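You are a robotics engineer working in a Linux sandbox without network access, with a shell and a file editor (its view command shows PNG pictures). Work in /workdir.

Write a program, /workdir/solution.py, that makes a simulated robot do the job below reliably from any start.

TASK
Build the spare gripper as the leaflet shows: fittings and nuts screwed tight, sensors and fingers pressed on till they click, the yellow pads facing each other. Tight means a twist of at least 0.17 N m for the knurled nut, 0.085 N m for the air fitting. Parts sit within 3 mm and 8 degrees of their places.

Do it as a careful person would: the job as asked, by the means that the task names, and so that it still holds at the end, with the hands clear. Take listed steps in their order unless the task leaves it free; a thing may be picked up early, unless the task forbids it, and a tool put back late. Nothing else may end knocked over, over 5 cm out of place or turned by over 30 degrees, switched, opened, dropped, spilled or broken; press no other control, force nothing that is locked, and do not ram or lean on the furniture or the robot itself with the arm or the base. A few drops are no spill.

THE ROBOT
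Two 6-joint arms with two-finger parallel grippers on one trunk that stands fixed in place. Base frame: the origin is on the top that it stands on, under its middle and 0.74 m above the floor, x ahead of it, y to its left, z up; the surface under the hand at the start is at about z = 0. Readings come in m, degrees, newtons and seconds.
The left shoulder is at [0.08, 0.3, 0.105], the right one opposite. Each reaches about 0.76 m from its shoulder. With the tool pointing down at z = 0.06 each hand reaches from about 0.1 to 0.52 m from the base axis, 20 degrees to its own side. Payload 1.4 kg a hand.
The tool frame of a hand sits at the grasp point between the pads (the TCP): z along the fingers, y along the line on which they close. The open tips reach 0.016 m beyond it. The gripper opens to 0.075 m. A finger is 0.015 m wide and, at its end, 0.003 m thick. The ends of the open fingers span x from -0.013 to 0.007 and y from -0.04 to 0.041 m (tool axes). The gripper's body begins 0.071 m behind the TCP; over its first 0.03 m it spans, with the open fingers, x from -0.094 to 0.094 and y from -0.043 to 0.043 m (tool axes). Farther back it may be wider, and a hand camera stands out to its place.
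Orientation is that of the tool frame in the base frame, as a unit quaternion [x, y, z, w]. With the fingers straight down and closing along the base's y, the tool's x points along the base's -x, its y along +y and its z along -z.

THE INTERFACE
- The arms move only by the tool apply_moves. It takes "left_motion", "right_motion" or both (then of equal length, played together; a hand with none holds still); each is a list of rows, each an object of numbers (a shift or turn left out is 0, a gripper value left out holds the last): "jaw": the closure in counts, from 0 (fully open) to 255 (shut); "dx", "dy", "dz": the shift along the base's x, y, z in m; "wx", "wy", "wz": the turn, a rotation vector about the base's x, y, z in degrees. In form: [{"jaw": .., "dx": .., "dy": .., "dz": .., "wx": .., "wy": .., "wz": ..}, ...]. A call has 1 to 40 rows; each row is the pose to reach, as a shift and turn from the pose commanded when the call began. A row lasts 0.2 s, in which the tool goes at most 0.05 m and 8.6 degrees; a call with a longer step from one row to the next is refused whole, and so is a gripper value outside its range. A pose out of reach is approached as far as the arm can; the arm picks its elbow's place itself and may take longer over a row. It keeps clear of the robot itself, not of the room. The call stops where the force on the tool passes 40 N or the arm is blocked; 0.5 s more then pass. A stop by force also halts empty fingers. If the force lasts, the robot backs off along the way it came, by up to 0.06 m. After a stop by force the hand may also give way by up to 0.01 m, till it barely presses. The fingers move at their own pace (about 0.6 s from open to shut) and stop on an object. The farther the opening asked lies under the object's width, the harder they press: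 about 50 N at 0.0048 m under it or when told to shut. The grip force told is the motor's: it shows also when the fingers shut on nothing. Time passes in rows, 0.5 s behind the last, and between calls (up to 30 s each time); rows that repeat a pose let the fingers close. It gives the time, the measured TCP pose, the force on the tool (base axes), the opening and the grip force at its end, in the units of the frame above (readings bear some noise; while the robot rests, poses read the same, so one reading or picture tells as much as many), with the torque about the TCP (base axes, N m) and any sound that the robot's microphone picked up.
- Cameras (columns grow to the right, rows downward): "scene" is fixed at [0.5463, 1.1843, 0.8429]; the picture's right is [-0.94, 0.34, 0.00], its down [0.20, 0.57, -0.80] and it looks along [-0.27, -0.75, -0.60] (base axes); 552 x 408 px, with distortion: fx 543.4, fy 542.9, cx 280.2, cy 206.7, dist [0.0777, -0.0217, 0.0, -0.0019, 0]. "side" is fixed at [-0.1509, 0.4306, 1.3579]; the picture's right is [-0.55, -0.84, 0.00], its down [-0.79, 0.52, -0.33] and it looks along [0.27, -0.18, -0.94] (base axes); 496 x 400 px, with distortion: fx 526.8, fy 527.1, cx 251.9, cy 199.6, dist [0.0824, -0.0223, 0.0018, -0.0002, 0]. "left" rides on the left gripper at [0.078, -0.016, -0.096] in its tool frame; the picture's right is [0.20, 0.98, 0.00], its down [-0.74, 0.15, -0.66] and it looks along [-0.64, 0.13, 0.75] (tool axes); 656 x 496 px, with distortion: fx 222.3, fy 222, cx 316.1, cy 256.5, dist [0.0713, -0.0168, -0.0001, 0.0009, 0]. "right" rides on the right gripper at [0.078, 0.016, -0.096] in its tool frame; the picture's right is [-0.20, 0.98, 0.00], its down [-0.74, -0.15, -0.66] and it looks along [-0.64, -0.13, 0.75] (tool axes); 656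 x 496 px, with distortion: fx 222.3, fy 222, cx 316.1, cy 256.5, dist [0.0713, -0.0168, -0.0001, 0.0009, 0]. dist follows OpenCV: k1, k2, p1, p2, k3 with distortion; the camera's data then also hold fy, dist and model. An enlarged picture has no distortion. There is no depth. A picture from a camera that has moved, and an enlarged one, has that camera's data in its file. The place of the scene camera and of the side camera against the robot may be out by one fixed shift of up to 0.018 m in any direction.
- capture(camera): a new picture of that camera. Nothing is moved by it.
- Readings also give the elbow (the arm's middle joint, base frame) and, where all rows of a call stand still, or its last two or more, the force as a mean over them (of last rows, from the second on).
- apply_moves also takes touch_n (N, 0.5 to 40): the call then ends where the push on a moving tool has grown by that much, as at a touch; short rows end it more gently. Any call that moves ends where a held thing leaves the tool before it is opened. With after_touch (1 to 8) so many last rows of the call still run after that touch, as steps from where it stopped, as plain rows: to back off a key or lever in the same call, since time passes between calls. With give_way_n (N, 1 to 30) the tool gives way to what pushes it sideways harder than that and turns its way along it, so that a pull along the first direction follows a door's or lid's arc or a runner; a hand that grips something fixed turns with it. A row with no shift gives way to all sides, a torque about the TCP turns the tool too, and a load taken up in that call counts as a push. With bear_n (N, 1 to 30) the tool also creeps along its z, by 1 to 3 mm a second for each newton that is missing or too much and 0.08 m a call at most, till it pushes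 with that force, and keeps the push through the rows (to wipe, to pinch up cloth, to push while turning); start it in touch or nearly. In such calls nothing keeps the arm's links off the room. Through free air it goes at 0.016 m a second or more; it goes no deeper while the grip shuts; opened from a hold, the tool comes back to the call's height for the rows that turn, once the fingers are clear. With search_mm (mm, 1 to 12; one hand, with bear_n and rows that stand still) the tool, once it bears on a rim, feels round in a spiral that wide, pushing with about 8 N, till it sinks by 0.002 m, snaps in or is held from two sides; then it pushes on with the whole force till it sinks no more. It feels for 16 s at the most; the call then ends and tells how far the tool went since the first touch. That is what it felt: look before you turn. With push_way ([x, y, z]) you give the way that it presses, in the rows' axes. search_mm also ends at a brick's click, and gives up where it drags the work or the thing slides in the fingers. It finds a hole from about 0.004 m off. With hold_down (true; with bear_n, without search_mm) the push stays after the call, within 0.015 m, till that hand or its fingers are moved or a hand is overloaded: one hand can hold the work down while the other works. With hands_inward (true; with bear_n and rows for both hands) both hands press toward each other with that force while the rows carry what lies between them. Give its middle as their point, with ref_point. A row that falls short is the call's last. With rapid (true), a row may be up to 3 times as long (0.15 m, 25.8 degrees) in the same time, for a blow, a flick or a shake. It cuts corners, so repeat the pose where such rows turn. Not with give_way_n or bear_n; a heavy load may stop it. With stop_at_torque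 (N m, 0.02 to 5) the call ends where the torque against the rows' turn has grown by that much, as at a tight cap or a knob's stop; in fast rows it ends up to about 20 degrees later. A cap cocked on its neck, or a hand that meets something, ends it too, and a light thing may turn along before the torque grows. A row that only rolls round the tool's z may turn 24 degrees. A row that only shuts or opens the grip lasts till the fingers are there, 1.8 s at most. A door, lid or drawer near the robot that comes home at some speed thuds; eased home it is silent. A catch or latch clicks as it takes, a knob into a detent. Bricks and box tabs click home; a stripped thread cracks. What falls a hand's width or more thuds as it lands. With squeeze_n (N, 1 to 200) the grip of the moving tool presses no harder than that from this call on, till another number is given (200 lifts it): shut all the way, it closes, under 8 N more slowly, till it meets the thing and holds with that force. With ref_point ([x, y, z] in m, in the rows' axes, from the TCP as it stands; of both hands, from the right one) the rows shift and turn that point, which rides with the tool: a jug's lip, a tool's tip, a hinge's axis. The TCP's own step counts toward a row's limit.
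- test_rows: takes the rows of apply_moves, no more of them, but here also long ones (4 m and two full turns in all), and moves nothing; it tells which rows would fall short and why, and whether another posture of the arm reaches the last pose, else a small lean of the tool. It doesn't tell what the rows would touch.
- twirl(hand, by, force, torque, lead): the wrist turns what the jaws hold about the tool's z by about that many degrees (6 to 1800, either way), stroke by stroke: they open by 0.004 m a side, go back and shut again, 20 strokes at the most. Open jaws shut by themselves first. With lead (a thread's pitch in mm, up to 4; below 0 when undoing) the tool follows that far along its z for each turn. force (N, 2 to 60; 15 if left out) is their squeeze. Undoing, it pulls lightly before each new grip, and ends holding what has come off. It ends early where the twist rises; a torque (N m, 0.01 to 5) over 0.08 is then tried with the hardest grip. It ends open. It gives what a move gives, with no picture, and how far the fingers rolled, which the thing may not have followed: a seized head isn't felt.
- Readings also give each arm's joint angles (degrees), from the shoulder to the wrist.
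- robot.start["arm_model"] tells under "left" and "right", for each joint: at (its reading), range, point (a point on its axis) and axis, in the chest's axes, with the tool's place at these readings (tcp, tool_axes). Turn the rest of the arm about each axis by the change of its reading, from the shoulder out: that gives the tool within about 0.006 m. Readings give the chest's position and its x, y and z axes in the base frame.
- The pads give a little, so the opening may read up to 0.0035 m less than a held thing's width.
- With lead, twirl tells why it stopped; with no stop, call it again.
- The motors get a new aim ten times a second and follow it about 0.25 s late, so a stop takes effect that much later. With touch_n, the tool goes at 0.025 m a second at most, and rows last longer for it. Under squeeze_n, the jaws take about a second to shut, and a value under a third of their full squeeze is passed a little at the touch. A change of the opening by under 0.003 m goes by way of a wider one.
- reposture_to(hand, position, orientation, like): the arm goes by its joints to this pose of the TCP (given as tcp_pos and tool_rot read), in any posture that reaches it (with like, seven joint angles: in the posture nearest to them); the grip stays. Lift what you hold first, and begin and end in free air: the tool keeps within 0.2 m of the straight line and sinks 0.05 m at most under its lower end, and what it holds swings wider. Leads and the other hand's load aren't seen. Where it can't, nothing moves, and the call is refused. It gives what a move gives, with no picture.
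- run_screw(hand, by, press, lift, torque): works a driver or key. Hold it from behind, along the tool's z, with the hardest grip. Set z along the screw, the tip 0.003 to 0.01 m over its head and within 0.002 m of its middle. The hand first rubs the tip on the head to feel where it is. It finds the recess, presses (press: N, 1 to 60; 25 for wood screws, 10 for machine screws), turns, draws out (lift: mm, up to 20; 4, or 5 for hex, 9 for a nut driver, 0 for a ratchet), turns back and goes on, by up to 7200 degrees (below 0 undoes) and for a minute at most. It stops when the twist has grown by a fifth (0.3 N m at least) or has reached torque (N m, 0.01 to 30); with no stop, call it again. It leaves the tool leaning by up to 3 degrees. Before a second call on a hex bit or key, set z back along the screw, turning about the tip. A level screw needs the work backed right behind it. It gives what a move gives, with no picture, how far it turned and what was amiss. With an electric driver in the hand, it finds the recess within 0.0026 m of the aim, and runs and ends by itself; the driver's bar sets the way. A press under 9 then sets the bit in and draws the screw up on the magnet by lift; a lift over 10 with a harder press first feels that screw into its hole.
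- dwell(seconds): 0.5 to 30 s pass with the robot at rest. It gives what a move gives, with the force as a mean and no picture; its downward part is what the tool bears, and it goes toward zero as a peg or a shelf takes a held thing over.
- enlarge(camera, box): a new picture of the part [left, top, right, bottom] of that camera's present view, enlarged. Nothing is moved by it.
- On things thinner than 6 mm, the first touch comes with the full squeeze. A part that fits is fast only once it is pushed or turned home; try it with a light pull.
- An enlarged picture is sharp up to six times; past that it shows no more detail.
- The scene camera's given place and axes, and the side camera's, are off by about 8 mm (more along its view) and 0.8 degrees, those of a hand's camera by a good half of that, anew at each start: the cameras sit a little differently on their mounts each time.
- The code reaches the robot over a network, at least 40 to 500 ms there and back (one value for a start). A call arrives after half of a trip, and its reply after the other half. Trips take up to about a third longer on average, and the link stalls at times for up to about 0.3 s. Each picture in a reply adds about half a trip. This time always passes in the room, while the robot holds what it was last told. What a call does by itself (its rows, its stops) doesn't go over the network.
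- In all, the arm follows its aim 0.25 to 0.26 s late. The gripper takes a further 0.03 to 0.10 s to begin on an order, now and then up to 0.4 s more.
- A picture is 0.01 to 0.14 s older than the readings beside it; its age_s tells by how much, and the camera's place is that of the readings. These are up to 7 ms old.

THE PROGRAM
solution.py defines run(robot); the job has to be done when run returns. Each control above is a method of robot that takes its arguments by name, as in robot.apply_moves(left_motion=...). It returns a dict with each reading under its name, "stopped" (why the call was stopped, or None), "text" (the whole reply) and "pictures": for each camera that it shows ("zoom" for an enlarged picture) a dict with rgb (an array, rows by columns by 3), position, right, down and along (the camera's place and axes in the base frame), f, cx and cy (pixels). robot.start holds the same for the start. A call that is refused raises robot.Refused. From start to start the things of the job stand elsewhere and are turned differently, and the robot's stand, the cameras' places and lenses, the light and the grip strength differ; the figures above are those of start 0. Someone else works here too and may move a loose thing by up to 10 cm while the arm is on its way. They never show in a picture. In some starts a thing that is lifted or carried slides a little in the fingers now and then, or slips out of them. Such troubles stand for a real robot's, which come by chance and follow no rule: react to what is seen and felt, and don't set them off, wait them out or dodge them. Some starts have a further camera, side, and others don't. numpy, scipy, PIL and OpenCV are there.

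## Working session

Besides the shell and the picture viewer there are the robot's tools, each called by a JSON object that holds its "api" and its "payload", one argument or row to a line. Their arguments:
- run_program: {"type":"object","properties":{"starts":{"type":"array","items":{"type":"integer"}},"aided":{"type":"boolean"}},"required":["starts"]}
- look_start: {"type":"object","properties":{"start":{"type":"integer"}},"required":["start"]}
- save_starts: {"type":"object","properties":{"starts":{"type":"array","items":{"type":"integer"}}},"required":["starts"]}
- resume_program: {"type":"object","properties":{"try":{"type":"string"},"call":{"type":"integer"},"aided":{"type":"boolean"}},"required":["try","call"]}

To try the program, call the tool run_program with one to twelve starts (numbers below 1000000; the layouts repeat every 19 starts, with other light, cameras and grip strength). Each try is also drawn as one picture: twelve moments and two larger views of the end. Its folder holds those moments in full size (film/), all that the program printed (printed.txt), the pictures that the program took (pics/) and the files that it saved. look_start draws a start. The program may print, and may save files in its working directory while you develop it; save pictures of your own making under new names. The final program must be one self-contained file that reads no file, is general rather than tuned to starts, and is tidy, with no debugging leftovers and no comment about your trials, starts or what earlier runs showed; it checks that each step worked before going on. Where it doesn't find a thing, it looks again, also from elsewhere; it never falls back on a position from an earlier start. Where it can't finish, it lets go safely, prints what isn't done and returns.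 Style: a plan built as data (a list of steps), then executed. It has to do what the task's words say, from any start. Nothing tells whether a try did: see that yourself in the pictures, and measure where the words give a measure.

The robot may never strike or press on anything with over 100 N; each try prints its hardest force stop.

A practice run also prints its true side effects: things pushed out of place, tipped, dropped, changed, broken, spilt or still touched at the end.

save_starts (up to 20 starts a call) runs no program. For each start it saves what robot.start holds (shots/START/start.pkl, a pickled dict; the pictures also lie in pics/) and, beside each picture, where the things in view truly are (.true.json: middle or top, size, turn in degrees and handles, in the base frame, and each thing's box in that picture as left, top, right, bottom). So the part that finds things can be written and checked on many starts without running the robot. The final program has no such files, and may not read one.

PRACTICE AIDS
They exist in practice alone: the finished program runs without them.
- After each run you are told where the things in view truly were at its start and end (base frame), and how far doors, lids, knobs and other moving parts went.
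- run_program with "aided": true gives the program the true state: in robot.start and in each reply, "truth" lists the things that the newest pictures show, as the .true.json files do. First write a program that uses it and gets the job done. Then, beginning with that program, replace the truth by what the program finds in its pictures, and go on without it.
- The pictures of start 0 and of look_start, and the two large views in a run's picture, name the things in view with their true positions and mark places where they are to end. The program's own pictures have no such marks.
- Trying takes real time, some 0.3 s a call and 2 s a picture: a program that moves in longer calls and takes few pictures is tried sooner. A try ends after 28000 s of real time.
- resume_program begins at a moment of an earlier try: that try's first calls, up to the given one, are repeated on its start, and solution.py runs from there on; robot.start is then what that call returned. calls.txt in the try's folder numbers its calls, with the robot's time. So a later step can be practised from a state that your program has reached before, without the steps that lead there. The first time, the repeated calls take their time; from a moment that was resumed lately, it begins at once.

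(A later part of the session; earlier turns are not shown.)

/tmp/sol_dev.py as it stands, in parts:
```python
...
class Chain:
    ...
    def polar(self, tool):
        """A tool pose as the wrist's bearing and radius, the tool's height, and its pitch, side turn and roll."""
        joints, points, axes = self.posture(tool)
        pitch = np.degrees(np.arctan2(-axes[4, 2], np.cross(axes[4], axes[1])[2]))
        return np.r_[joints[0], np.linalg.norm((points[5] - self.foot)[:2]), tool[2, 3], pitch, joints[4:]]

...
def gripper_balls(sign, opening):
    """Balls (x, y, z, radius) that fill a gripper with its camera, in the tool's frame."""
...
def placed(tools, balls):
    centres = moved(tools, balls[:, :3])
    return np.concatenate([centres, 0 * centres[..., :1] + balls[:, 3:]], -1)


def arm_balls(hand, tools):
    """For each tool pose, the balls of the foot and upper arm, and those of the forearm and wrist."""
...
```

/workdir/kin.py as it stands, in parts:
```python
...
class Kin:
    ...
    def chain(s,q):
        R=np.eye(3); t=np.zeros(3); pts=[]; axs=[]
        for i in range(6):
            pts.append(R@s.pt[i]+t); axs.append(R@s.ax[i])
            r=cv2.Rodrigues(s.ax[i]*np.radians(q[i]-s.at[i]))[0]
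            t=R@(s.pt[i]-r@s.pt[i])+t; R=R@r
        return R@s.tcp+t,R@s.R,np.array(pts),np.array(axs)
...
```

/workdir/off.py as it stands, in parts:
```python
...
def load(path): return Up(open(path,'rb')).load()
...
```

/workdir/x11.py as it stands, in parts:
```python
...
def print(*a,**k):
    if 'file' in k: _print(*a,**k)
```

{"api": "run_program", "payload": {
  "starts": [304,305,306,307],
  "aided": true
}}

```text
start 304: the program ran to its end; ended at 856 s after 340 calls; force stops 0; side effects: none; picture: runs/046_start304/film.png
truly, at the start (base frame, m): gripper housing middle [0.363, 0.182, 0.03], turned -91.0 degrees; pinion middle [0.295, 0.058, 0.013], turned 160.0 degrees; gripper cover middle [0.439, 0.409, 0.016], turned -98.0 degrees; toothed jaw middle [0.187, 0.452, 0.018], turned -20.0 degrees; dowel pin middle [0.23, -0.189, 0.014], turned 55.0 degrees; toothed jaw middle [0.483, 0.263, 0.018], turned -89.0 degrees; dowel pin middle [0.2, -0.091, 0.014], turned 20.0 degrees; gripper finger middle [0.429, 0.571, 0.034], turned -34.0 degrees; knurled nut middle [0.298, -0.066, 0.009], turned 117.0 degrees; air fitting middle [0.251, 0.104, 0.018], turned -146.0 degrees; jaw sensor middle [0.501, 0.181, 0.024], turned 33.0 degrees; gripper finger middle [0.34, 0.368, 0.034], turned 63.0 degrees; knurled nut middle [0.226, 0.21, 0.009], turned 99.0 degrees; air fitting middle [0.526, -0.066, 0.018], turned 160.0 degrees; jaw sensor middle [0.386, 0.047, 0.024], turned 122.0 degrees; cover rest middle [0.439, 0.409, 0.006], turned -98.0 degrees
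truly, at the end (base frame, m): gripper housing middle [0.363, 0.182, 0.03], turned -91.0 degrees; pinion middle [0.295, 0.058, 0.013], turned 160.0 degrees; gripper cover middle [0.439, 0.409, 0.016], turned -98.0 degrees; toothed jaw middle [0.187, 0.452, 0.018], turned -20.0 degrees; dowel pin middle [0.23, -0.189, 0.014], turned 55.0 degrees; toothed jaw middle [0.483, 0.263, 0.018], turned -89.0 degrees; dowel pin middle [0.2, -0.091, 0.014], turned 20.0 degrees; gripper finger middle [0.429, 0.571, 0.034], turned -34.0 degrees; knurled nut middle [0.174, 0.058, 0.009], turned 173.0 degrees; air fitting middle [0.278, -0.059, 0.009], turned -180.0 degrees; jaw sensor middle [0.501, 0.181, 0.024], turned 33.0 degrees; gripper finger middle [0.187, 0.296, 0.01], turned 45.0 degrees; knurled nut middle [0.226, 0.209, 0.009], turned 101.0 degrees; air fitting middle [0.526, -0.066, 0.018], turned 160.0 degrees; jaw sensor middle [0.137, 0.203, 0.008], turned 59.0 degrees; cover rest middle [0.439, 0.409, 0.006], turned -98.0 degrees

start 305: the program ran to its end; ended at 488 s after 293 calls; force stops 0; side effects: gr pinion is still touched; picture: runs/046_start305/film.png
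truly, at the start (base frame, m): gripper housing middle [0.39, 0.03, 0.03], turned -179.0 degrees; pinion middle [0.513, -0.206, 0.013], turned 94.0 degrees; gripper cover middle [0.483, 0.229, 0.016], turned -82.0 degrees; toothed jaw middle [0.436, 0.379, 0.018], turned -129.0 degrees; dowel pin middle [0.478, -0.073, 0.014], turned -164.0 degrees; toothed jaw middle [0.3, 0.21, 0.018], turned -108.0 degrees; dowel pin middle [0.315, -0.268, 0.014], turned -79.0 degrees; gripper finger middle [0.203, 0.01, 0.034], turned 5.0 degrees; knurled nut middle [0.324, -0.379, 0.009], turned -79.0 degrees; air fitting middle [0.277, -0.325, 0.018], turned -46.0 degrees; jaw sensor middle [0.401, -0.073, 0.024], turned 116.0 degrees; gripper finger middle [0.231, 0.224, 0.034], turned -139.0 degrees; knurled nut middle [0.261, -0.086, 0.009], turned 161.0 degrees; air fitting middle [0.243, -0.238, 0.018], turned 84.0 degrees; jaw sensor middle [0.382, -0.156, 0.024], turned -24.0 degrees; pin holder middle [0.403, -0.27, 0.013], turned -90.0 degrees
truly, at the end (base frame, m): gripper housing middle [0.39, 0.03, 0.03], turned -179.0 degrees; pinion middle [0.231, -0.321, 0.131], turned 73.0 degrees; gripper cover middle [0.483, 0.229, 0.016], turned -82.0 degrees; toothed jaw middle [0.436, 0.379, 0.018], turned -129.0 degrees; dowel pin middle [0.478, -0.073, 0.014], turned -164.0 degrees; toothed jaw middle [0.124, 0.107, 0.018], turned -90.0 degrees; dowel pin middle [0.315, -0.268, 0.014], turned -79.0 degrees; gripper finger middle [0.203, 0.01, 0.034], turned 5.0 degrees; knurled nut middle [0.324, -0.379, 0.009], turned -79.0 degrees; air fitting middle [0.16, -0.085, 0.018], turned -15.0 degrees; jaw sensor middle [0.355, 0.223, 0.008], turned 179.0 degrees;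 gripper finger middle [0.231, 0.224, 0.034], turned -139.0 degrees; knurled nut middle [0.261, -0.086, 0.009], turned 161.0 degrees; air fitting middle [0.243, -0.238, 0.018], turned 84.0 degrees; jaw sensor middle [0.382, -0.156, 0.024], turned -24.0 degrees; cover rest middle [0.483, 0.229, 0.006], turned -82.0 degrees

start 306: the program ran to its end; ended at 416 s after 228 calls; force stops 0; side effects: gr nut0 is still touched; picture: runs/046_start306/film.png
truly, at the start (base frame, m): gripper housing middle [0.276, 0.004, 0.03], turned 73.0 degrees; pinion middle [0.405, -0.069, 0.013], turned 113.0 degrees; gripper cover middle [0.405, 0.227, 0.016], turned -85.0 degrees; toothed jaw middle [0.197, 0.245, 0.018], turned 4.0 degrees; dowel pin middle [0.174, -0.221, 0.014], turned -32.0 degrees; toothed jaw middle [0.457, 0.39, 0.018], turned 141.0 degrees; dowel pin middle [0.363, -0.371, 0.014], turned 20.0 degrees; gripper finger middle [0.239, 0.156, 0.034], turned 162.0 degrees; knurled nut middle [0.307, -0.135, 0.009], turned 35.0 degrees; air fitting middle [0.304, -0.191, 0.018], turned 103.0 degrees; jaw sensor middle [0.263, -0.267, 0.024], turned -92.0 degrees; gripper finger middle [0.304, 0.294, 0.034], turned -160.0 degrees; knurled nut middle [0.587, -0.25, 0.009], turned -50.0 degrees; air fitting middle [0.195, -0.32, 0.018], turned 110.0 degrees; jaw sensor middle [0.311, -0.308, 0.024], turned -47.0 degrees; pin holder middle [0.4, -0.304, 0.013], turned -110.0 degrees
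truly, at the end (base frame, m): gripper housing middle [0.276, 0.004, 0.03], turned 73.0 degrees; pinion middle [0.405, -0.069, 0.013], turned 113.0 degrees; gripper cover middle [0.131, 0.104, 0.004], turned -45.0 degrees; toothed jaw middle [0.197, 0.245, 0.018], turned 4.0 degrees; dowel pin middle [0.11, -0.209, 0.005], turned -90.0 degrees; toothed jaw middle [0.457, 0.39, 0.018], turned 141.0 degrees; dowel pin middle [0.363, -0.371, 0.014], turned 20.0 degrees; gripper finger middle [0.239, 0.156, 0.034], turned 162.0 degrees; knurled nut middle [0.224, 0.315, 0.156], turned 129.0 degrees; air fitting middle [0.304, -0.191, 0.018], turned 103.0 degrees; jaw sensor middle [0.263, -0.267, 0.024], turned -92.0 degrees; gripper finger middle [0.304, 0.294, 0.034], turned -160.0 degrees; knurled nut middle [0.587, -0.25, 0.009], turned -50.0 degrees; air fitting middle [0.195, -0.32, 0.018], turned 110.0 degrees; jaw sensor middle [0.129, -0.073, 0.008], turned 45.0 degrees; heat sink middle [0.283, 0.458, 0.027], turned -86.0 degrees

start 307: the program ran to its end; ended at 1159 s after 480 calls; force stops 0; side effects: none; picture: runs/046_start307/film.png
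truly, at the start (base frame, m): gripper housing middle [0.336, -0.096, 0.03], turned -95.0 degrees; pinion middle [0.397, 0.062, 0.013], turned 70.0 degrees; gripper cover middle [0.375, 0.179, 0.016], turned -109.0 degrees; toothed jaw middle [0.216, 0.017, 0.018], turned -67.0 degrees; dowel pin middle [0.475, -0.073, 0.014], turned -149.0 degrees; toothed jaw middle [0.462, 0.337, 0.018], turned 178.0 degrees; dowel pin middle [0.421, -0.395, 0.014], turned 22.0 degrees; gripper finger middle [0.091, 0.105, 0.034], turned -115.0 degrees; knurled nut middle [0.073, -0.125, 0.009], turned -49.0 degrees; air fitting middle [0.193, -0.081, 0.018], turned 42.0 degrees; jaw sensor middle [0.454, -0.157, 0.024], turned -93.0 degrees; gripper finger middle [0.211, 0.328, 0.034], turned 54.0 degrees; knurled nut middle [0.22, -0.181, 0.009], turned 113.0 degrees; air fitting middle [0.452, -0.198, 0.018], turned 162.0 degrees; jaw sensor middle [0.165, -0.158, 0.024], turned -130.0 degrees; pin holder middle [0.353, -0.27, 0.013], turned -90.0 degrees
truly, at the end (base frame, m): gripper housing middle [0.336, -0.096, 0.03], turned -95.0 degrees; pinion middle [0.397, 0.062, 0.013], turned 70.0 degrees; gripper cover middle [0.375, 0.179, 0.016], turned -109.0 degrees; toothed jaw middle [0.204, -0.282, 0.007], turned -90.0 degrees; dowel pin middle [0.475, -0.073, 0.014], turned -149.0 degrees; toothed jaw middle [0.462, 0.337, 0.018], turned 178.0 degrees; dowel pin middle [0.421, -0.395, 0.014], turned 22.0 degrees; gripper finger middle [0.25, 0.063, 0.01], turned 91.0 degrees; knurled nut middle [0.073, -0.125, 0.009], turned -49.0 degrees; air fitting middle [0.073, -0.049, 0.009], turned 99.0 degrees; jaw sensor middle [0.142, 0.053, 0.024], turned -107.0 degrees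; gripper finger middle [0.211, 0.328, 0.034], turned 54.0 degrees; knurled nut middle [0.22, -0.181, 0.009], turned 113.0 degrees; air fitting middle [0.452, -0.198, 0.018], turned 162.0 degrees; jaw sensor middle [0.165, -0.158, 0.024], turned -130.0 degrees; pin holder middle [0.353, -0.27, 0.013], turned -90.0 degrees
```

```bash
cd /workdir; for s in 304 305 306 307; do echo "#### $s"; grep -aE "=====|INJECT|PINCH|ASIDE|OK|FAILED|TROUBLE|set down|STOP|stuck|DONE|WAY" runs/046_start$s/log.txt | cut -c1-250; done
```

```text
#### 304
[40 100s] ===== first knurled nut cpu 56
[51 127s] STOP left left hand out of reach, approached as far as the arm can: row 15 (row 15: the arm would meet the robot's body; short by 0.011 m and 0.0 degrees)
[54 130s] INJECT [([167.0, 223.0, 9.0], 173.0, 0), ([226.0, 210.0, 9.0], 99.0, 0)]
[68 174s] PINCH (0, 0, 12) 24 None
[76 182s] PINCHED [([166.0, 223.0, 34.0], 173.0, 0), ([226.0, 210.0, 9.0], 99.0, 0)]
[81 194s] set down [ 0.3   0.19 -1.04 -0.16  0.15 -0.01]
[86 198s] ASIDE [175.3   60.19   8.9 ] 0 [([174.0, 58.0, 9.0], 173.0, 0), ([226.0, 210.0, 9.0], 99.0, 0)]
[99 215s] set down [ 0.16 -0.09 -1.8  -0.1   0.13 -0.12]
[104 220s] OK [175.16  59.91   8.9 ] 0 [([174.0, 58.0, 9.0], 173.0, 0), ([226.0, 210.0, 9.0], 99.0, 0)]
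[104 220s] ===== first sensor cpu 72
[115 239s] STOP left left hand out of reach, approached as far as the arm can: row 18 (row 18: the arm would meet the robot's body; short by 0.015 m and 0.0 degrees)
[117 242s] STOP left left hand out of reach, approached as far as the arm can: row 2 (row 2: joint 4 at its end (1 is at the shoulder); short by 0.011 m and 0.0 degrees)
[118 242s] INJECT [([501.0, 181.0, 24.0], 33.0, 0), ([137.0, 203.0, 8.0], 59.0, 90)]
[127 280s] STOP left left hand out of reach, approached as far as the arm can: row 35 (row 35: the arm would meet the robot's body; short by 0.011 m and 0.0 degrees)
[128 280s] PINCH (0, 0, 23.5) 47 [0. 0. 1.]
[130 284s] STOP left left hand out of reach, approached as far as the arm can: row 1 (row 1: the arm would meet the robot's body; short by 0.01 m and 0.0 degrees)
[132 286s] STOP left left hand out of reach, approached as far as the arm can: row 1 (row 1: the arm would meet the robot's body; short by 0.011 m and 0.0 degrees)
[133 287s] STOP left left hand out of reach, approached as far as the arm can: row 1 (row 1: the arm would meet the robot's body; short by 0.011 m and 0.0 degrees)
[134 288s] STOP left left hand out of reach, approached as far as the arm can: row 1 (row 1: the arm would meet the robot's body; short by 0.011 m and 0.0 degrees)
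[134 288s] stuck [  0.54  -0.06 -28.41  -0.65   0.65   0.68] 2 [-0.9 -1.   0.7]
[135 288s] FAILED Blocked("the left hand doesn't get to its place") ['run:2517', 'pick:2101', 'settle:1111'] [([501.0, 181.0, 24.0], 33.0, 0), ([137.0, 203.0, 8.0], 59.0, 90)]
[138 297s] ===== first air fitting cpu 81
[152 319s] STOP left left hand out of reach, approached as far as the arm can: row 8 (row 8: the arm would meet the robot's body; short by 0.014 m and 4.0 degrees)
[155 322s] INJECT [([198.0, 251.0, 9.0], -133.0, 90), ([526.0, -66.0, 18.0], 160.0, 0)]
[167 361s] PINCH (0, 0, 18) 36 [0. 0. 1.]
[176 371s] PINCHED [([196.0, 251.0, 37.0], -133.0, 90), ([526.0, -66.0, 18.0], 160.0, 0)]
[180 380s] set down [ 0.01  0.16  0.39  0.1  -0.23  0.11]
[185 384s] ASIDE [250.07 300.21   9.01] 1 [([248.0, 297.0, 9.0], -134.0, 90), ([526.0, -66.0, 18.0], 160.0, 0)]
[199 410s] set down [ 0.23  0.74 -1.35 -0.12 -0.05  0.33]
[204 415s] OK [280.35 -59.28   9.01] 1 [([278.0, -59.0, 9.0], -180.0, 90), ([526.0, -66.0, 18.0], 160.0, 0)]
[204 415s] ===== first finger cpu 94
[215 438s] STOP left left hand out of reach, approached as far as the arm can: row 13 (row 13: the arm would meet the robot's body; short by 0.006 m and 5.0 degrees)
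[218 441s] INJECT [([429.0, 571.0, 34.0], -34.0, 0), ([211.0, 241.0, 20.0], -70.0, 68)]
[304 804s] PINCH (2, 7.85, 50) 21.5 [0. 1. 0.]
[312 812s] PINCHED [([429.0, 571.0, 34.0], -34.0, 0), ([210.0, 241.0, 45.0], -72.0, 68)]
[316 823s] set down [-0.14  1.57  1.1   0.24 -0.11 -0.12]
[321 829s] ASIDE [189.93 301.56  10.28] 1 [([429.0, 571.0, 34.0], -34.0, 0), ([189.0, 297.0, 10.0], 46.0, 86)]
[323 833s] PINCH (-1.2, 0, 10) 37 [0. 1. 0.]
[335 850s] set down [ 0.73  0.74  1.38  0.26 -0.13 -0.23]
[340 856s] OK [190.85 300.69  10.28] 1 [([429.0, 571.0, 34.0], -34.0, 0), ([187.0, 296.0, 10.0], 45.0, 86)]
[340 856s] DONE cpu 337
#### 305
[40 85s] ===== first toothed jaw cpu 55
[56 106s] INJECT [([436.0, 379.0, 18.0], -129.0, 0), ([338.0, 170.0, 7.0], -86.0, 90)]
[66 134s] PINCH (10, 0, 5.75) 11.5 [0. 0. 1.]
[78 144s] PINCHED [([436.0, 379.0, 18.0], -129.0, 0), ([334.0, 173.0, 27.0], -87.0, 89)]
[84 152s] set down [ 1.95  0.02  0.34 -0.3  -0.45 -0.2 ]
[89 157s] ASIDE [357.05 195.03   7.2 ] 1 [([436.0, 379.0, 18.0], -129.0, 0), ([355.0, 195.0, 7.0], -136.0, 90)]
[108 186s] set down [-3.27  0.25  0.15  0.52  1.45  0.38]
[113 190s] OK [126.73 105.25  18.  ] 0 [([436.0, 379.0, 18.0], -129.0, 0), ([124.0, 107.0, 18.0], -90.0, 0)]
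[113 190s] ===== first air fitting cpu 71
[128 212s] INJECT [([136.0, -221.0, 9.0], 97.0, 90), ([243.0, -238.0, 18.0], 84.0, 0)]
[140 250s] PINCH (0, 0, 16) 19 None
[149 258s] PINCHED [([139.0, -221.0, 37.0], 97.0, 90), ([243.0, -238.0, 18.0], 84.0, 0)]
[154 270s] set down [ 1.45  2.54 -0.23  0.7  -0.48  0.04]
[159 274s] ASIDE [161.53 -87.34   9.01] 1 [([163.0, -86.0, 9.0], -135.0, 90), ([243.0, -238.0, 18.0], 84.0, 0)]
[174 299s] set down [ 0.85 -0.18  1.75  0.01 -0.15  0.29]
[179 303s] OK [160.85 -90.18  18.65] 0 [([160.0, -85.0, 18.0], -15.0, 0), ([243.0, -238.0, 18.0], 84.0, 0)]
[179 303s] ===== pinion cpu 87
[193 323s] INJECT [([270.0, -170.0, 13.0], 108.0, 180)]
[205 355s] PINCH (0, 0, 7) 20 None
[214 363s] PINCHED [([271.0, -170.0, 34.0], 108.0, 180)]
[215 369s] STOP right right hand out of reach, approached as far as the arm can: row 19 (row 19: the arm would meet the other arm; short by 0.005 m and 1.0 degrees)
[217 370s] STOP right right hand out of reach, approached as far as the arm can: row 1 (row 1: the arm would meet the other arm; short by 0.021 m and 2.0 degrees)
[218 371s] STOP right right hand out of reach, approached as far as the arm can: row 1 (row 1: the arm would meet the other arm; short by 0.013 m and 1.0 degrees)
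[219 372s] STOP right right hand out of reach, approached as far as the arm can: row 1 (row 1: the arm would meet the other arm; short by 0.013 m and 1.0 degrees)
[220 372s] STOP right right hand out of reach, approached as far as the arm can: row 1 (row 1: the arm would meet the other arm; short by 0.012 m and 1.0 degrees)
[220 372s] stuck [-40.72  41.89 -85.06   6.97  -4.97  -3.86] 0 [ 0.  -1.7  0.3]
[221 372s] FAILED Blocked("the right hand doesn't get to its place") ['run:2518', 'put_aside:2138', 'set_down:2121', 'settle:1111'] [([402.0, 186.0, 101.0], 96.0, 96)]
[229 381s] stuck [  9.15 -20.31 -98.02 -12.56   6.82  -0.91] 0 [-11.6  -8.8  22.8]
[230 390s] ===== first sensor cpu 96
[243 412s] INJECT [([195.0, 106.0, 8.0], -89.0, 90), ([382.0, -156.0, 24.0], -24.0, 0)]
[255 440s] PINCH (0, 0, 23.5) 47 [0. 0. 1.]
[264 448s] PINCHED [([194.0, 107.0, 35.0], -90.0, 88), ([382.0, -156.0, 24.0], -24.0, 0)]
[269 456s] set down [-0.03 -0.74 -0.68 -0.16 -0.43  0.01]
[274 460s] ASIDE [219.79 104.23   7.95] 1 [([215.0, 105.0, 8.0], -1.0, 90), ([382.0, -156.0, 24.0], -24.0, 0)]
[288 484s] set down [ 0.93 -0.05 -0.11  0.06 -0.05 -0.28]
[293 488s] OK [356.05 224.96   7.95] 1 [([355.0, 223.0, 8.0], 179.0, 90), ([382.0, -156.0, 24.0], -24.0, 0)]
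[293 488s] DONE cpu 107
#### 306
[44 111s] ===== cover cpu 65
[47 120s] PINCH (0, 0, 7) 56 [0. 1. 0.]
[56 128s] PINCHED [([401.0, 228.0, 34.0], -85.0, 1)]
[60 139s] set down [-0.13 -0.26 -0.12 -0.05 -0.19 -0.07]
[65 143s] ASIDE [129.87 104.74   4.  ] 1 [([131.0, 104.0, 4.0], -45.0, 0)]
[78 157s] set down [ 0.34 -0.64 -0.33  0.2  -0.11  0.19]
[83 162s] OK [130.34 104.36   4.  ] 1 [([131.0, 104.0, 4.0], -45.0, 0)]
[83 162s] ===== first sensor cpu 69
[97 181s] INJECT [([263.0, -267.0, 24.0], -92.0, 0), ([196.0, -148.0, 8.0], -90.0, 90)]
[109 220s] PINCH (0, 0, 23.5) 47 [0. 0. 1.]
[117 228s] PINCHED [([263.0, -267.0, 24.0], -92.0, 0), ([196.0, -148.0, 34.0], -90.0, 89)]
[122 237s] set down [ 0.87  0.05 -0.24 -0.07 -0.08  0.13]
[127 242s] ASIDE [ 220.81 -149.96    7.95] 1 [([263.0, -267.0, 24.0], -92.0, 0), ([216.0, -148.0, 8.0], -179.0, 90)]
[141 265s] set down [-1.31 -0.21  0.34  0.19 -0.06  0.12]
[146 270s] OK [128.72 -75.16   7.95] 1 [([263.0, -267.0, 24.0], -92.0, 0), ([129.0, -73.0, 8.0], 45.0, 90)]
[146 270s] ===== first dowel pin cpu 80
[159 285s] INJECT [([110.0, -209.0, 5.0], -90.0, 90), ([363.0, -371.0, 14.0], 20.0, 0)]
[172 323s] FAILED Lost("the dowel isn't where it was") ['run:2517', 'pick:2087', 'see:2058'] [([110.0, -209.0, 5.0], -90.0, 90), ([363.0, -371.0, 14.0], 20.0, 0)]
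[175 328s] ===== first knurled nut cpu 88
[189 353s] STOP left left hand out of reach, approached as far as the arm can: row 25 (row 25: the arm would meet the robot's body; short by 0.018 m and 0.0 degrees)
[192 355s] INJECT [([167.0, 329.0, 9.0], -169.0, 180), ([587.0, -250.0, 9.0], -50.0, 0)]
[203 390s] STOP left left hand out of reach, approached as far as the arm can: row 8 (row 8: the arm would meet the robot's body; short by 0.017 m and 0.0 degrees)
[204 390s] PINCH (0, 0, 12) 24 None
[212 397s] PINCHED [([167.0, 330.0, 35.0], -169.0, 180), ([587.0, -250.0, 9.0], -50.0, 0)]
[213 400s] STOP left left hand out of reach, approached as far as the arm can: row 3 (row 3: the arm would meet the robot's body; short by 0.004 m and 3.0 degrees)
[215 402s] STOP left left hand out of reach, approached as far as the arm can: row 3 (row 3: the arm would meet the robot's body; short by 0.004 m and 6.0 degrees)
[216 403s] STOP left left hand out of reach, approached as far as the arm can: row 1 (row 1: the arm would meet the robot's body; short by 0.004 m and 5.0 degrees)
[217 404s] STOP left left hand out of reach, approached as far as the arm can: row 1 (row 1: the arm would meet the robot's body; short by 0.004 m and 5.0 degrees)
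[218 404s] STOP left left hand out of reach, approached as far as the arm can: row 1 (row 1: the arm would meet the robot's body; short by 0.004 m and 5.0 degrees)
[218 404s] stuck [ 40.71  16.94 -20.47 -42.32 -47.84  15.96] 0 [-0.1 -0.6  0.8]
[219 404s] FAILED Blocked("the left hand doesn't get to its place") ['run:2518', 'put_aside:2138', 'set_down:2121', 'settle:1111'] [([159.0, 312.0, 30.0], -175.0, 152), ([587.0, -250.0, 9.0], -50.0, 0)]
[222 408s] STOP left left hand out of reach, approached as far as the arm can: row 1 (row 1: the arm would meet the robot's body; short by 0.005 m and 3.0 degrees)
[224 410s] STOP left left hand out of reach, approached as far as the arm can: row 1 (row 1: the arm would meet the robot's body; short by 0.009 m and 7.0 degrees)
[225 411s] STOP left left hand out of reach, approached as far as the arm can: row 1 (row 1: the arm would meet the robot's body; short by 0.005 m and 4.0 degrees)
[226 412s] STOP left left hand out of reach, approached as far as the arm can: row 1 (row 1: the arm would meet the robot's body; short by 0.005 m and 5.0 degrees)
[227 413s] STOP left left hand out of reach, approached as far as the arm can: row 1 (row 1: the arm would meet the robot's body; short by 0.005 m and 5.0 degrees)
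[227 413s] stuck [ 44.21  21.68 -53.77 -41.51 -41.86  20.43] 0 [0.6 0.7 0.6]
[228 416s] DONE cpu 98
#### 307
[59 150s] ===== first toothed jaw cpu 84
[71 173s] STOP right right hand out of reach, approached as far as the arm can: row 15 (row 15: the arm would meet the robot's body; short by 0.01 m and 2.0 degrees)
[74 175s] INJECT [([211.0, -301.0, 7.0], -86.0, 90), ([462.0, 337.0, 18.0], 178.0, 0)]
[93 234s] PINCH (10, 0, 5.75) 11.5 [0. 0. 1.]
[101 241s] PINCHED [([210.0, -299.0, 32.0], -86.0, 90), ([462.0, 337.0, 18.0], 178.0, 0)]
[106 246s] set down [ 0.46  0.26 -1.51  0.06  0.06  0.22]
[111 250s] ASIDE [ 205.46 -284.8     7.2 ] 1 [([207.0, -279.0, 7.0], -88.0, 90), ([462.0, 337.0, 18.0], 178.0, 0)]
[113 261s] PINCH (10, 0, 5.75) 11.5 [0. 0. 1.]
[125 273s] set down [-0.03  0.25  0.17  0.41  0.05 -0.51]
[130 278s] OK [ 204.97 -284.54    7.2 ] 1 [([204.0, -282.0, 7.0], -90.0, 90), ([462.0, 337.0, 18.0], 178.0, 0)]
[130 278s] ===== first finger cpu 110
[143 297s] INJECT [([171.0, 39.0, 10.0], -173.0, 86), ([211.0, 328.0, 34.0], 54.0, 0)]
[154 321s] PINCH (2, 7.85, 50) 21.5 [0. 1. 0.]
[162 327s] PINCHED [([171.0, 39.0, 35.0], 175.0, 85), ([211.0, 328.0, 34.0], 54.0, 0)]
[167 338s] set down [-1.08 -0.5   2.17 -0.08  0.13 -0.03]
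[172 342s] ASIDE [128.9   -0.53  10.28] 1 [([130.0, 3.0, 10.0], 0.0, 86), ([211.0, 328.0, 34.0], 54.0, 0)]
[189 374s] set down [1.37 1.16 1.16 0.31 0.   0.02]
[194 378s] OK [251.36  61.21  10.27] 1 [([250.0, 63.0, 10.0], 91.0, 86), ([211.0, 328.0, 34.0], 54.0, 0)]
[194 378s] ===== first air fitting cpu 126
[207 394s] INJECT [([73.0, -49.0, 9.0], 99.0, 90), ([452.0, -198.0, 18.0], 162.0, 0)]
[413 1041s] FAILED Hopeless("the fitting can't be found") ['run:2515', 'require:1607', 'search:1627'] [([73.0, -49.0, 9.0], 99.0, 90), ([452.0, -198.0, 18.0], 162.0, 0)]
[416 1057s] ===== first sensor cpu 540
[431 1078s] INJECT [([169.0, -73.0, 8.0], -90.0, 90), ([165.0, -158.0, 24.0], -130.0, 0)]
[443 1109s] PINCH (0, 0, 23.5) 47 [0. 0. 1.]
[451 1116s] PINCHED [([168.0, -74.0, 32.0], -90.0, 89), ([165.0, -158.0, 24.0], -130.0, 0)]
[455 1123s] set down [ 0.69  0.71 -0.82  0.19  0.21  0.01]
[460 1127s] ASIDE [190.47 -74.27   7.95] 1 [([186.0, -73.0, 8.0], -179.0, 90), ([165.0, -158.0, 24.0], -130.0, 0)]
[475 1155s] set down [ 0.44 -2.06  0.35 -1.09  0.26 -0.22]
[480 1159s] OK [145.44  57.94  23.75] 0 [([142.0, 53.0, 24.0], -107.0, 0), ([165.0, -158.0, 24.0], -130.0, 0)]
[480 1159s] DONE cpu 557
```

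```bash
cd /workdir; grep -ac "robot's body" runs/03[3-9]*/log.txt | grep -v ":0" | head -30; grep -a -B1 "robot's body" runs/046_start30*/log.txt | grep -a travel | cut -c1-120; grep -a -B1 "robot's body" runs/03[3-9]*/log.txt | grep -a travel | cut -c1-120 | head -30; cat arm.py
```

```text
runs/036_start315/log.txt:4
runs/046_start304/log.txt-[50 122s] travel left 1 2.0 [145.  225.   63.4]
runs/046_start304/log.txt-[114 234s] travel left 4 2.0 [130.  225.   71.8]
runs/046_start304/log.txt-[126 268s] travel left 30 -9.6 [135.3  202.34  62.61]
runs/046_start304/log.txt-[151 315s] travel left 30 -5.1 [250.  300.   66.4]
runs/046_start304/log.txt-[214 433s] travel left 30 -1.5 [250.05 314.88  73.  ]
runs/046_start306/log.txt-[188 345s] travel left 30 -9.4 [205.  330.   63.4]
runs/046_start306/log.txt-[202 384s] travel left 30 -6.1 [167.88 331.58  60.8 ]
runs/046_start306/log.txt-[212 397s] travel left 3 2.0 [197.37 333.7   38.65]
runs/046_start306/log.txt-[221 407s] travel left 1 2.0 [197.65 333.88  38.89]
runs/046_start307/log.txt-[70 167s] travel right 30 -1.5 [ 205. -285.   73.]
from geo import *

DOWN = np.diag([-1.0, 1.0, -1.0])
JOINTS = [0, 1, 3, 4, 5, 6]


def upright(place, yaw, lean=0.0):
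    """A tool pose that points down, turned by yaw and leaning about the line on which the fingers close."""
    return pose(place, turn(Z * yaw) @ turn(-Y * lean) @ DOWN)


def dot(a, b):
    return (a * b).sum(-1, keepdims=True)


class Chain:
    """An arm's kinematics: a turning foot, three joints in one upright plane, a side joint and a roll."""

    def __init__(self, model, chest, tool):
        points = (np.array(model["point"])[JOINTS] + chest) * 1000
        wrist = points[5] + tool[:3, 2] * ((points[4] - points[5]) @ tool[:3, 2])
        self.foot, self.wrist = points[0] * (1, 1, 0), carry(inv(tool), wrist) * (1, 0, 1)
        self.shoulder = np.linalg.norm((points[1] - points[0])[:2]), points[1, 2]
        self.upper, self.fore, self.drop = np.linalg.norm(np.diff([*points[1:4], wrist], axis=0), axis=1)
        joints, _, axes = self.posture(tool)
        signs = np.sign(dot(axes, np.array(model["axis"])[JOINTS]))
        self.limits = np.sort(joints[:, None] + signs * (np.array(model["range"]) - np.c_[model["at"]])[JOINTS])
        self.limits[0] = np.clip(self.limits[0], -125, 125)

    def posture(self, tools):
        """The joints' angles, points and axes for tool poses; the angles are nan out of reach."""
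        wrist, back = tools[..., :3, 3] + tools[..., :3, :3] @ self.wrist, -tools[..., :3, 2]
        bearing = np.arctan2(wrist[..., 1:2] - self.foot[1], wrist[..., :1] - self.foot[0])
        out, across = X * np.cos(bearing) + Y * np.sin(bearing), Y * np.cos(bearing) - X * np.sin(bearing)
        pitch = np.arctan2(dot(back, out), back[..., 2:])
        ahead, up = out * np.cos(pitch) - Z * np.sin(pitch), out * np.sin(pitch) + Z * np.cos(pitch)
        shoulder, knuckle = self.foot + out * self.shoulder[0] + Z * self.shoulder[1], wrist + self.drop * up
        span = np.linalg.norm(knuckle - shoulder, axis=-1, keepdims=True)
        cosine = (self.upper ** 2 + span ** 2 - self.fore ** 2) / (2 * self.upper * span)
        upper = np.arctan2(dot(knuckle - shoulder, out), (knuckle - shoulder)[..., 2:]) - np.arccos(cosine.clip(-1, 1))
        elbow = shoulder + self.upper * (out * np.sin(upper) + Z * np.cos(upper))
        fore = np.where(cosine < 1, np.arctan2(dot(knuckle - elbow, out), (knuckle - elbow)[..., 2:]), np.nan)
        roll = np.arctan2(dot(ahead, -tools[..., :3, 1]), dot(ahead, -tools[..., :3, 0]))
        joints = np.concatenate([bearing, upper, fore - upper, pitch - fore, np.arcsin(dot(back, -across).clip(-1, 1)), roll], -1)
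        points = np.stack([0 * out + self.foot, shoulder, elbow, knuckle, wrist, wrist], -2)
        return np.degrees(joints), points, np.stack([0 * out + Z, across, across, across, ahead, back], -2)

    def margin(self, tools, offsets=0.0):
        """How many degrees the joints keep from their limits, and little if the elbow is nearly straight."""
        joints = self.posture(tools)[0] - offsets
        spare = np.minimum(joints - self.limits[:, 0], self.limits[:, 1] - joints).min(-1)
        return np.nan_to_num(np.minimum(spare, joints[..., 2] ** 2 / 85), nan=-99)

    def slopes(self, tool):
        """The tool's step (mm, degrees) for one degree of each joint."""
        _, points, axes = self.posture(tool)
        return np.r_[np.radians(np.cross(axes, tool[:3, 3] - points)).T, axes.T]

    def polar(self, tool):
        """A tool pose as the wrist's bearing and radius, the tool's height, and its pitch, side turn and roll."""
        joints, points, axes = self.posture(tool)
        pitch = np.degrees(np.arctan2(-axes[4, 2], np.cross(axes[4], axes[1])[2]))
        return np.r_[joints[0], np.linalg.norm((points[5] - self.foot)[:2]), tool[2, 3], pitch, joints[4:]]

    def tool(self, polar):
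        bearing, radius, height, pitch, side, roll = polar
        rot = turn(Z * bearing) @ turn(Y * pitch) @ turn(X * side) @ turn(Z * roll) @ DOWN
        place = self.foot + turn(Z * bearing) @ X * radius - rot @ self.wrist
        return pose((place[0], place[1], height), rot)

    def sweep(self, start, end, pace=1.0):
        """Tool poses along the arm's natural way between two, at pace 1 as the rows of a move."""
        a, b = self.polar(start), self.polar(end)
        fine = [self.tool(a + (b - a) * share) for share in np.linspace(0, 1, 5)]
        steps = np.array([gap(after, before) for before, after in zip(fine, fine[1:])])
        count = int(4 * np.linalg.norm((steps / (36, 36, 36, 7.5, 7.5, 7.5)).reshape(-1, 3), axis=1).max() / pace) + 1
        return [self.tool(a + (b - a) * (i + 1) / count) for i in range(count)]
```

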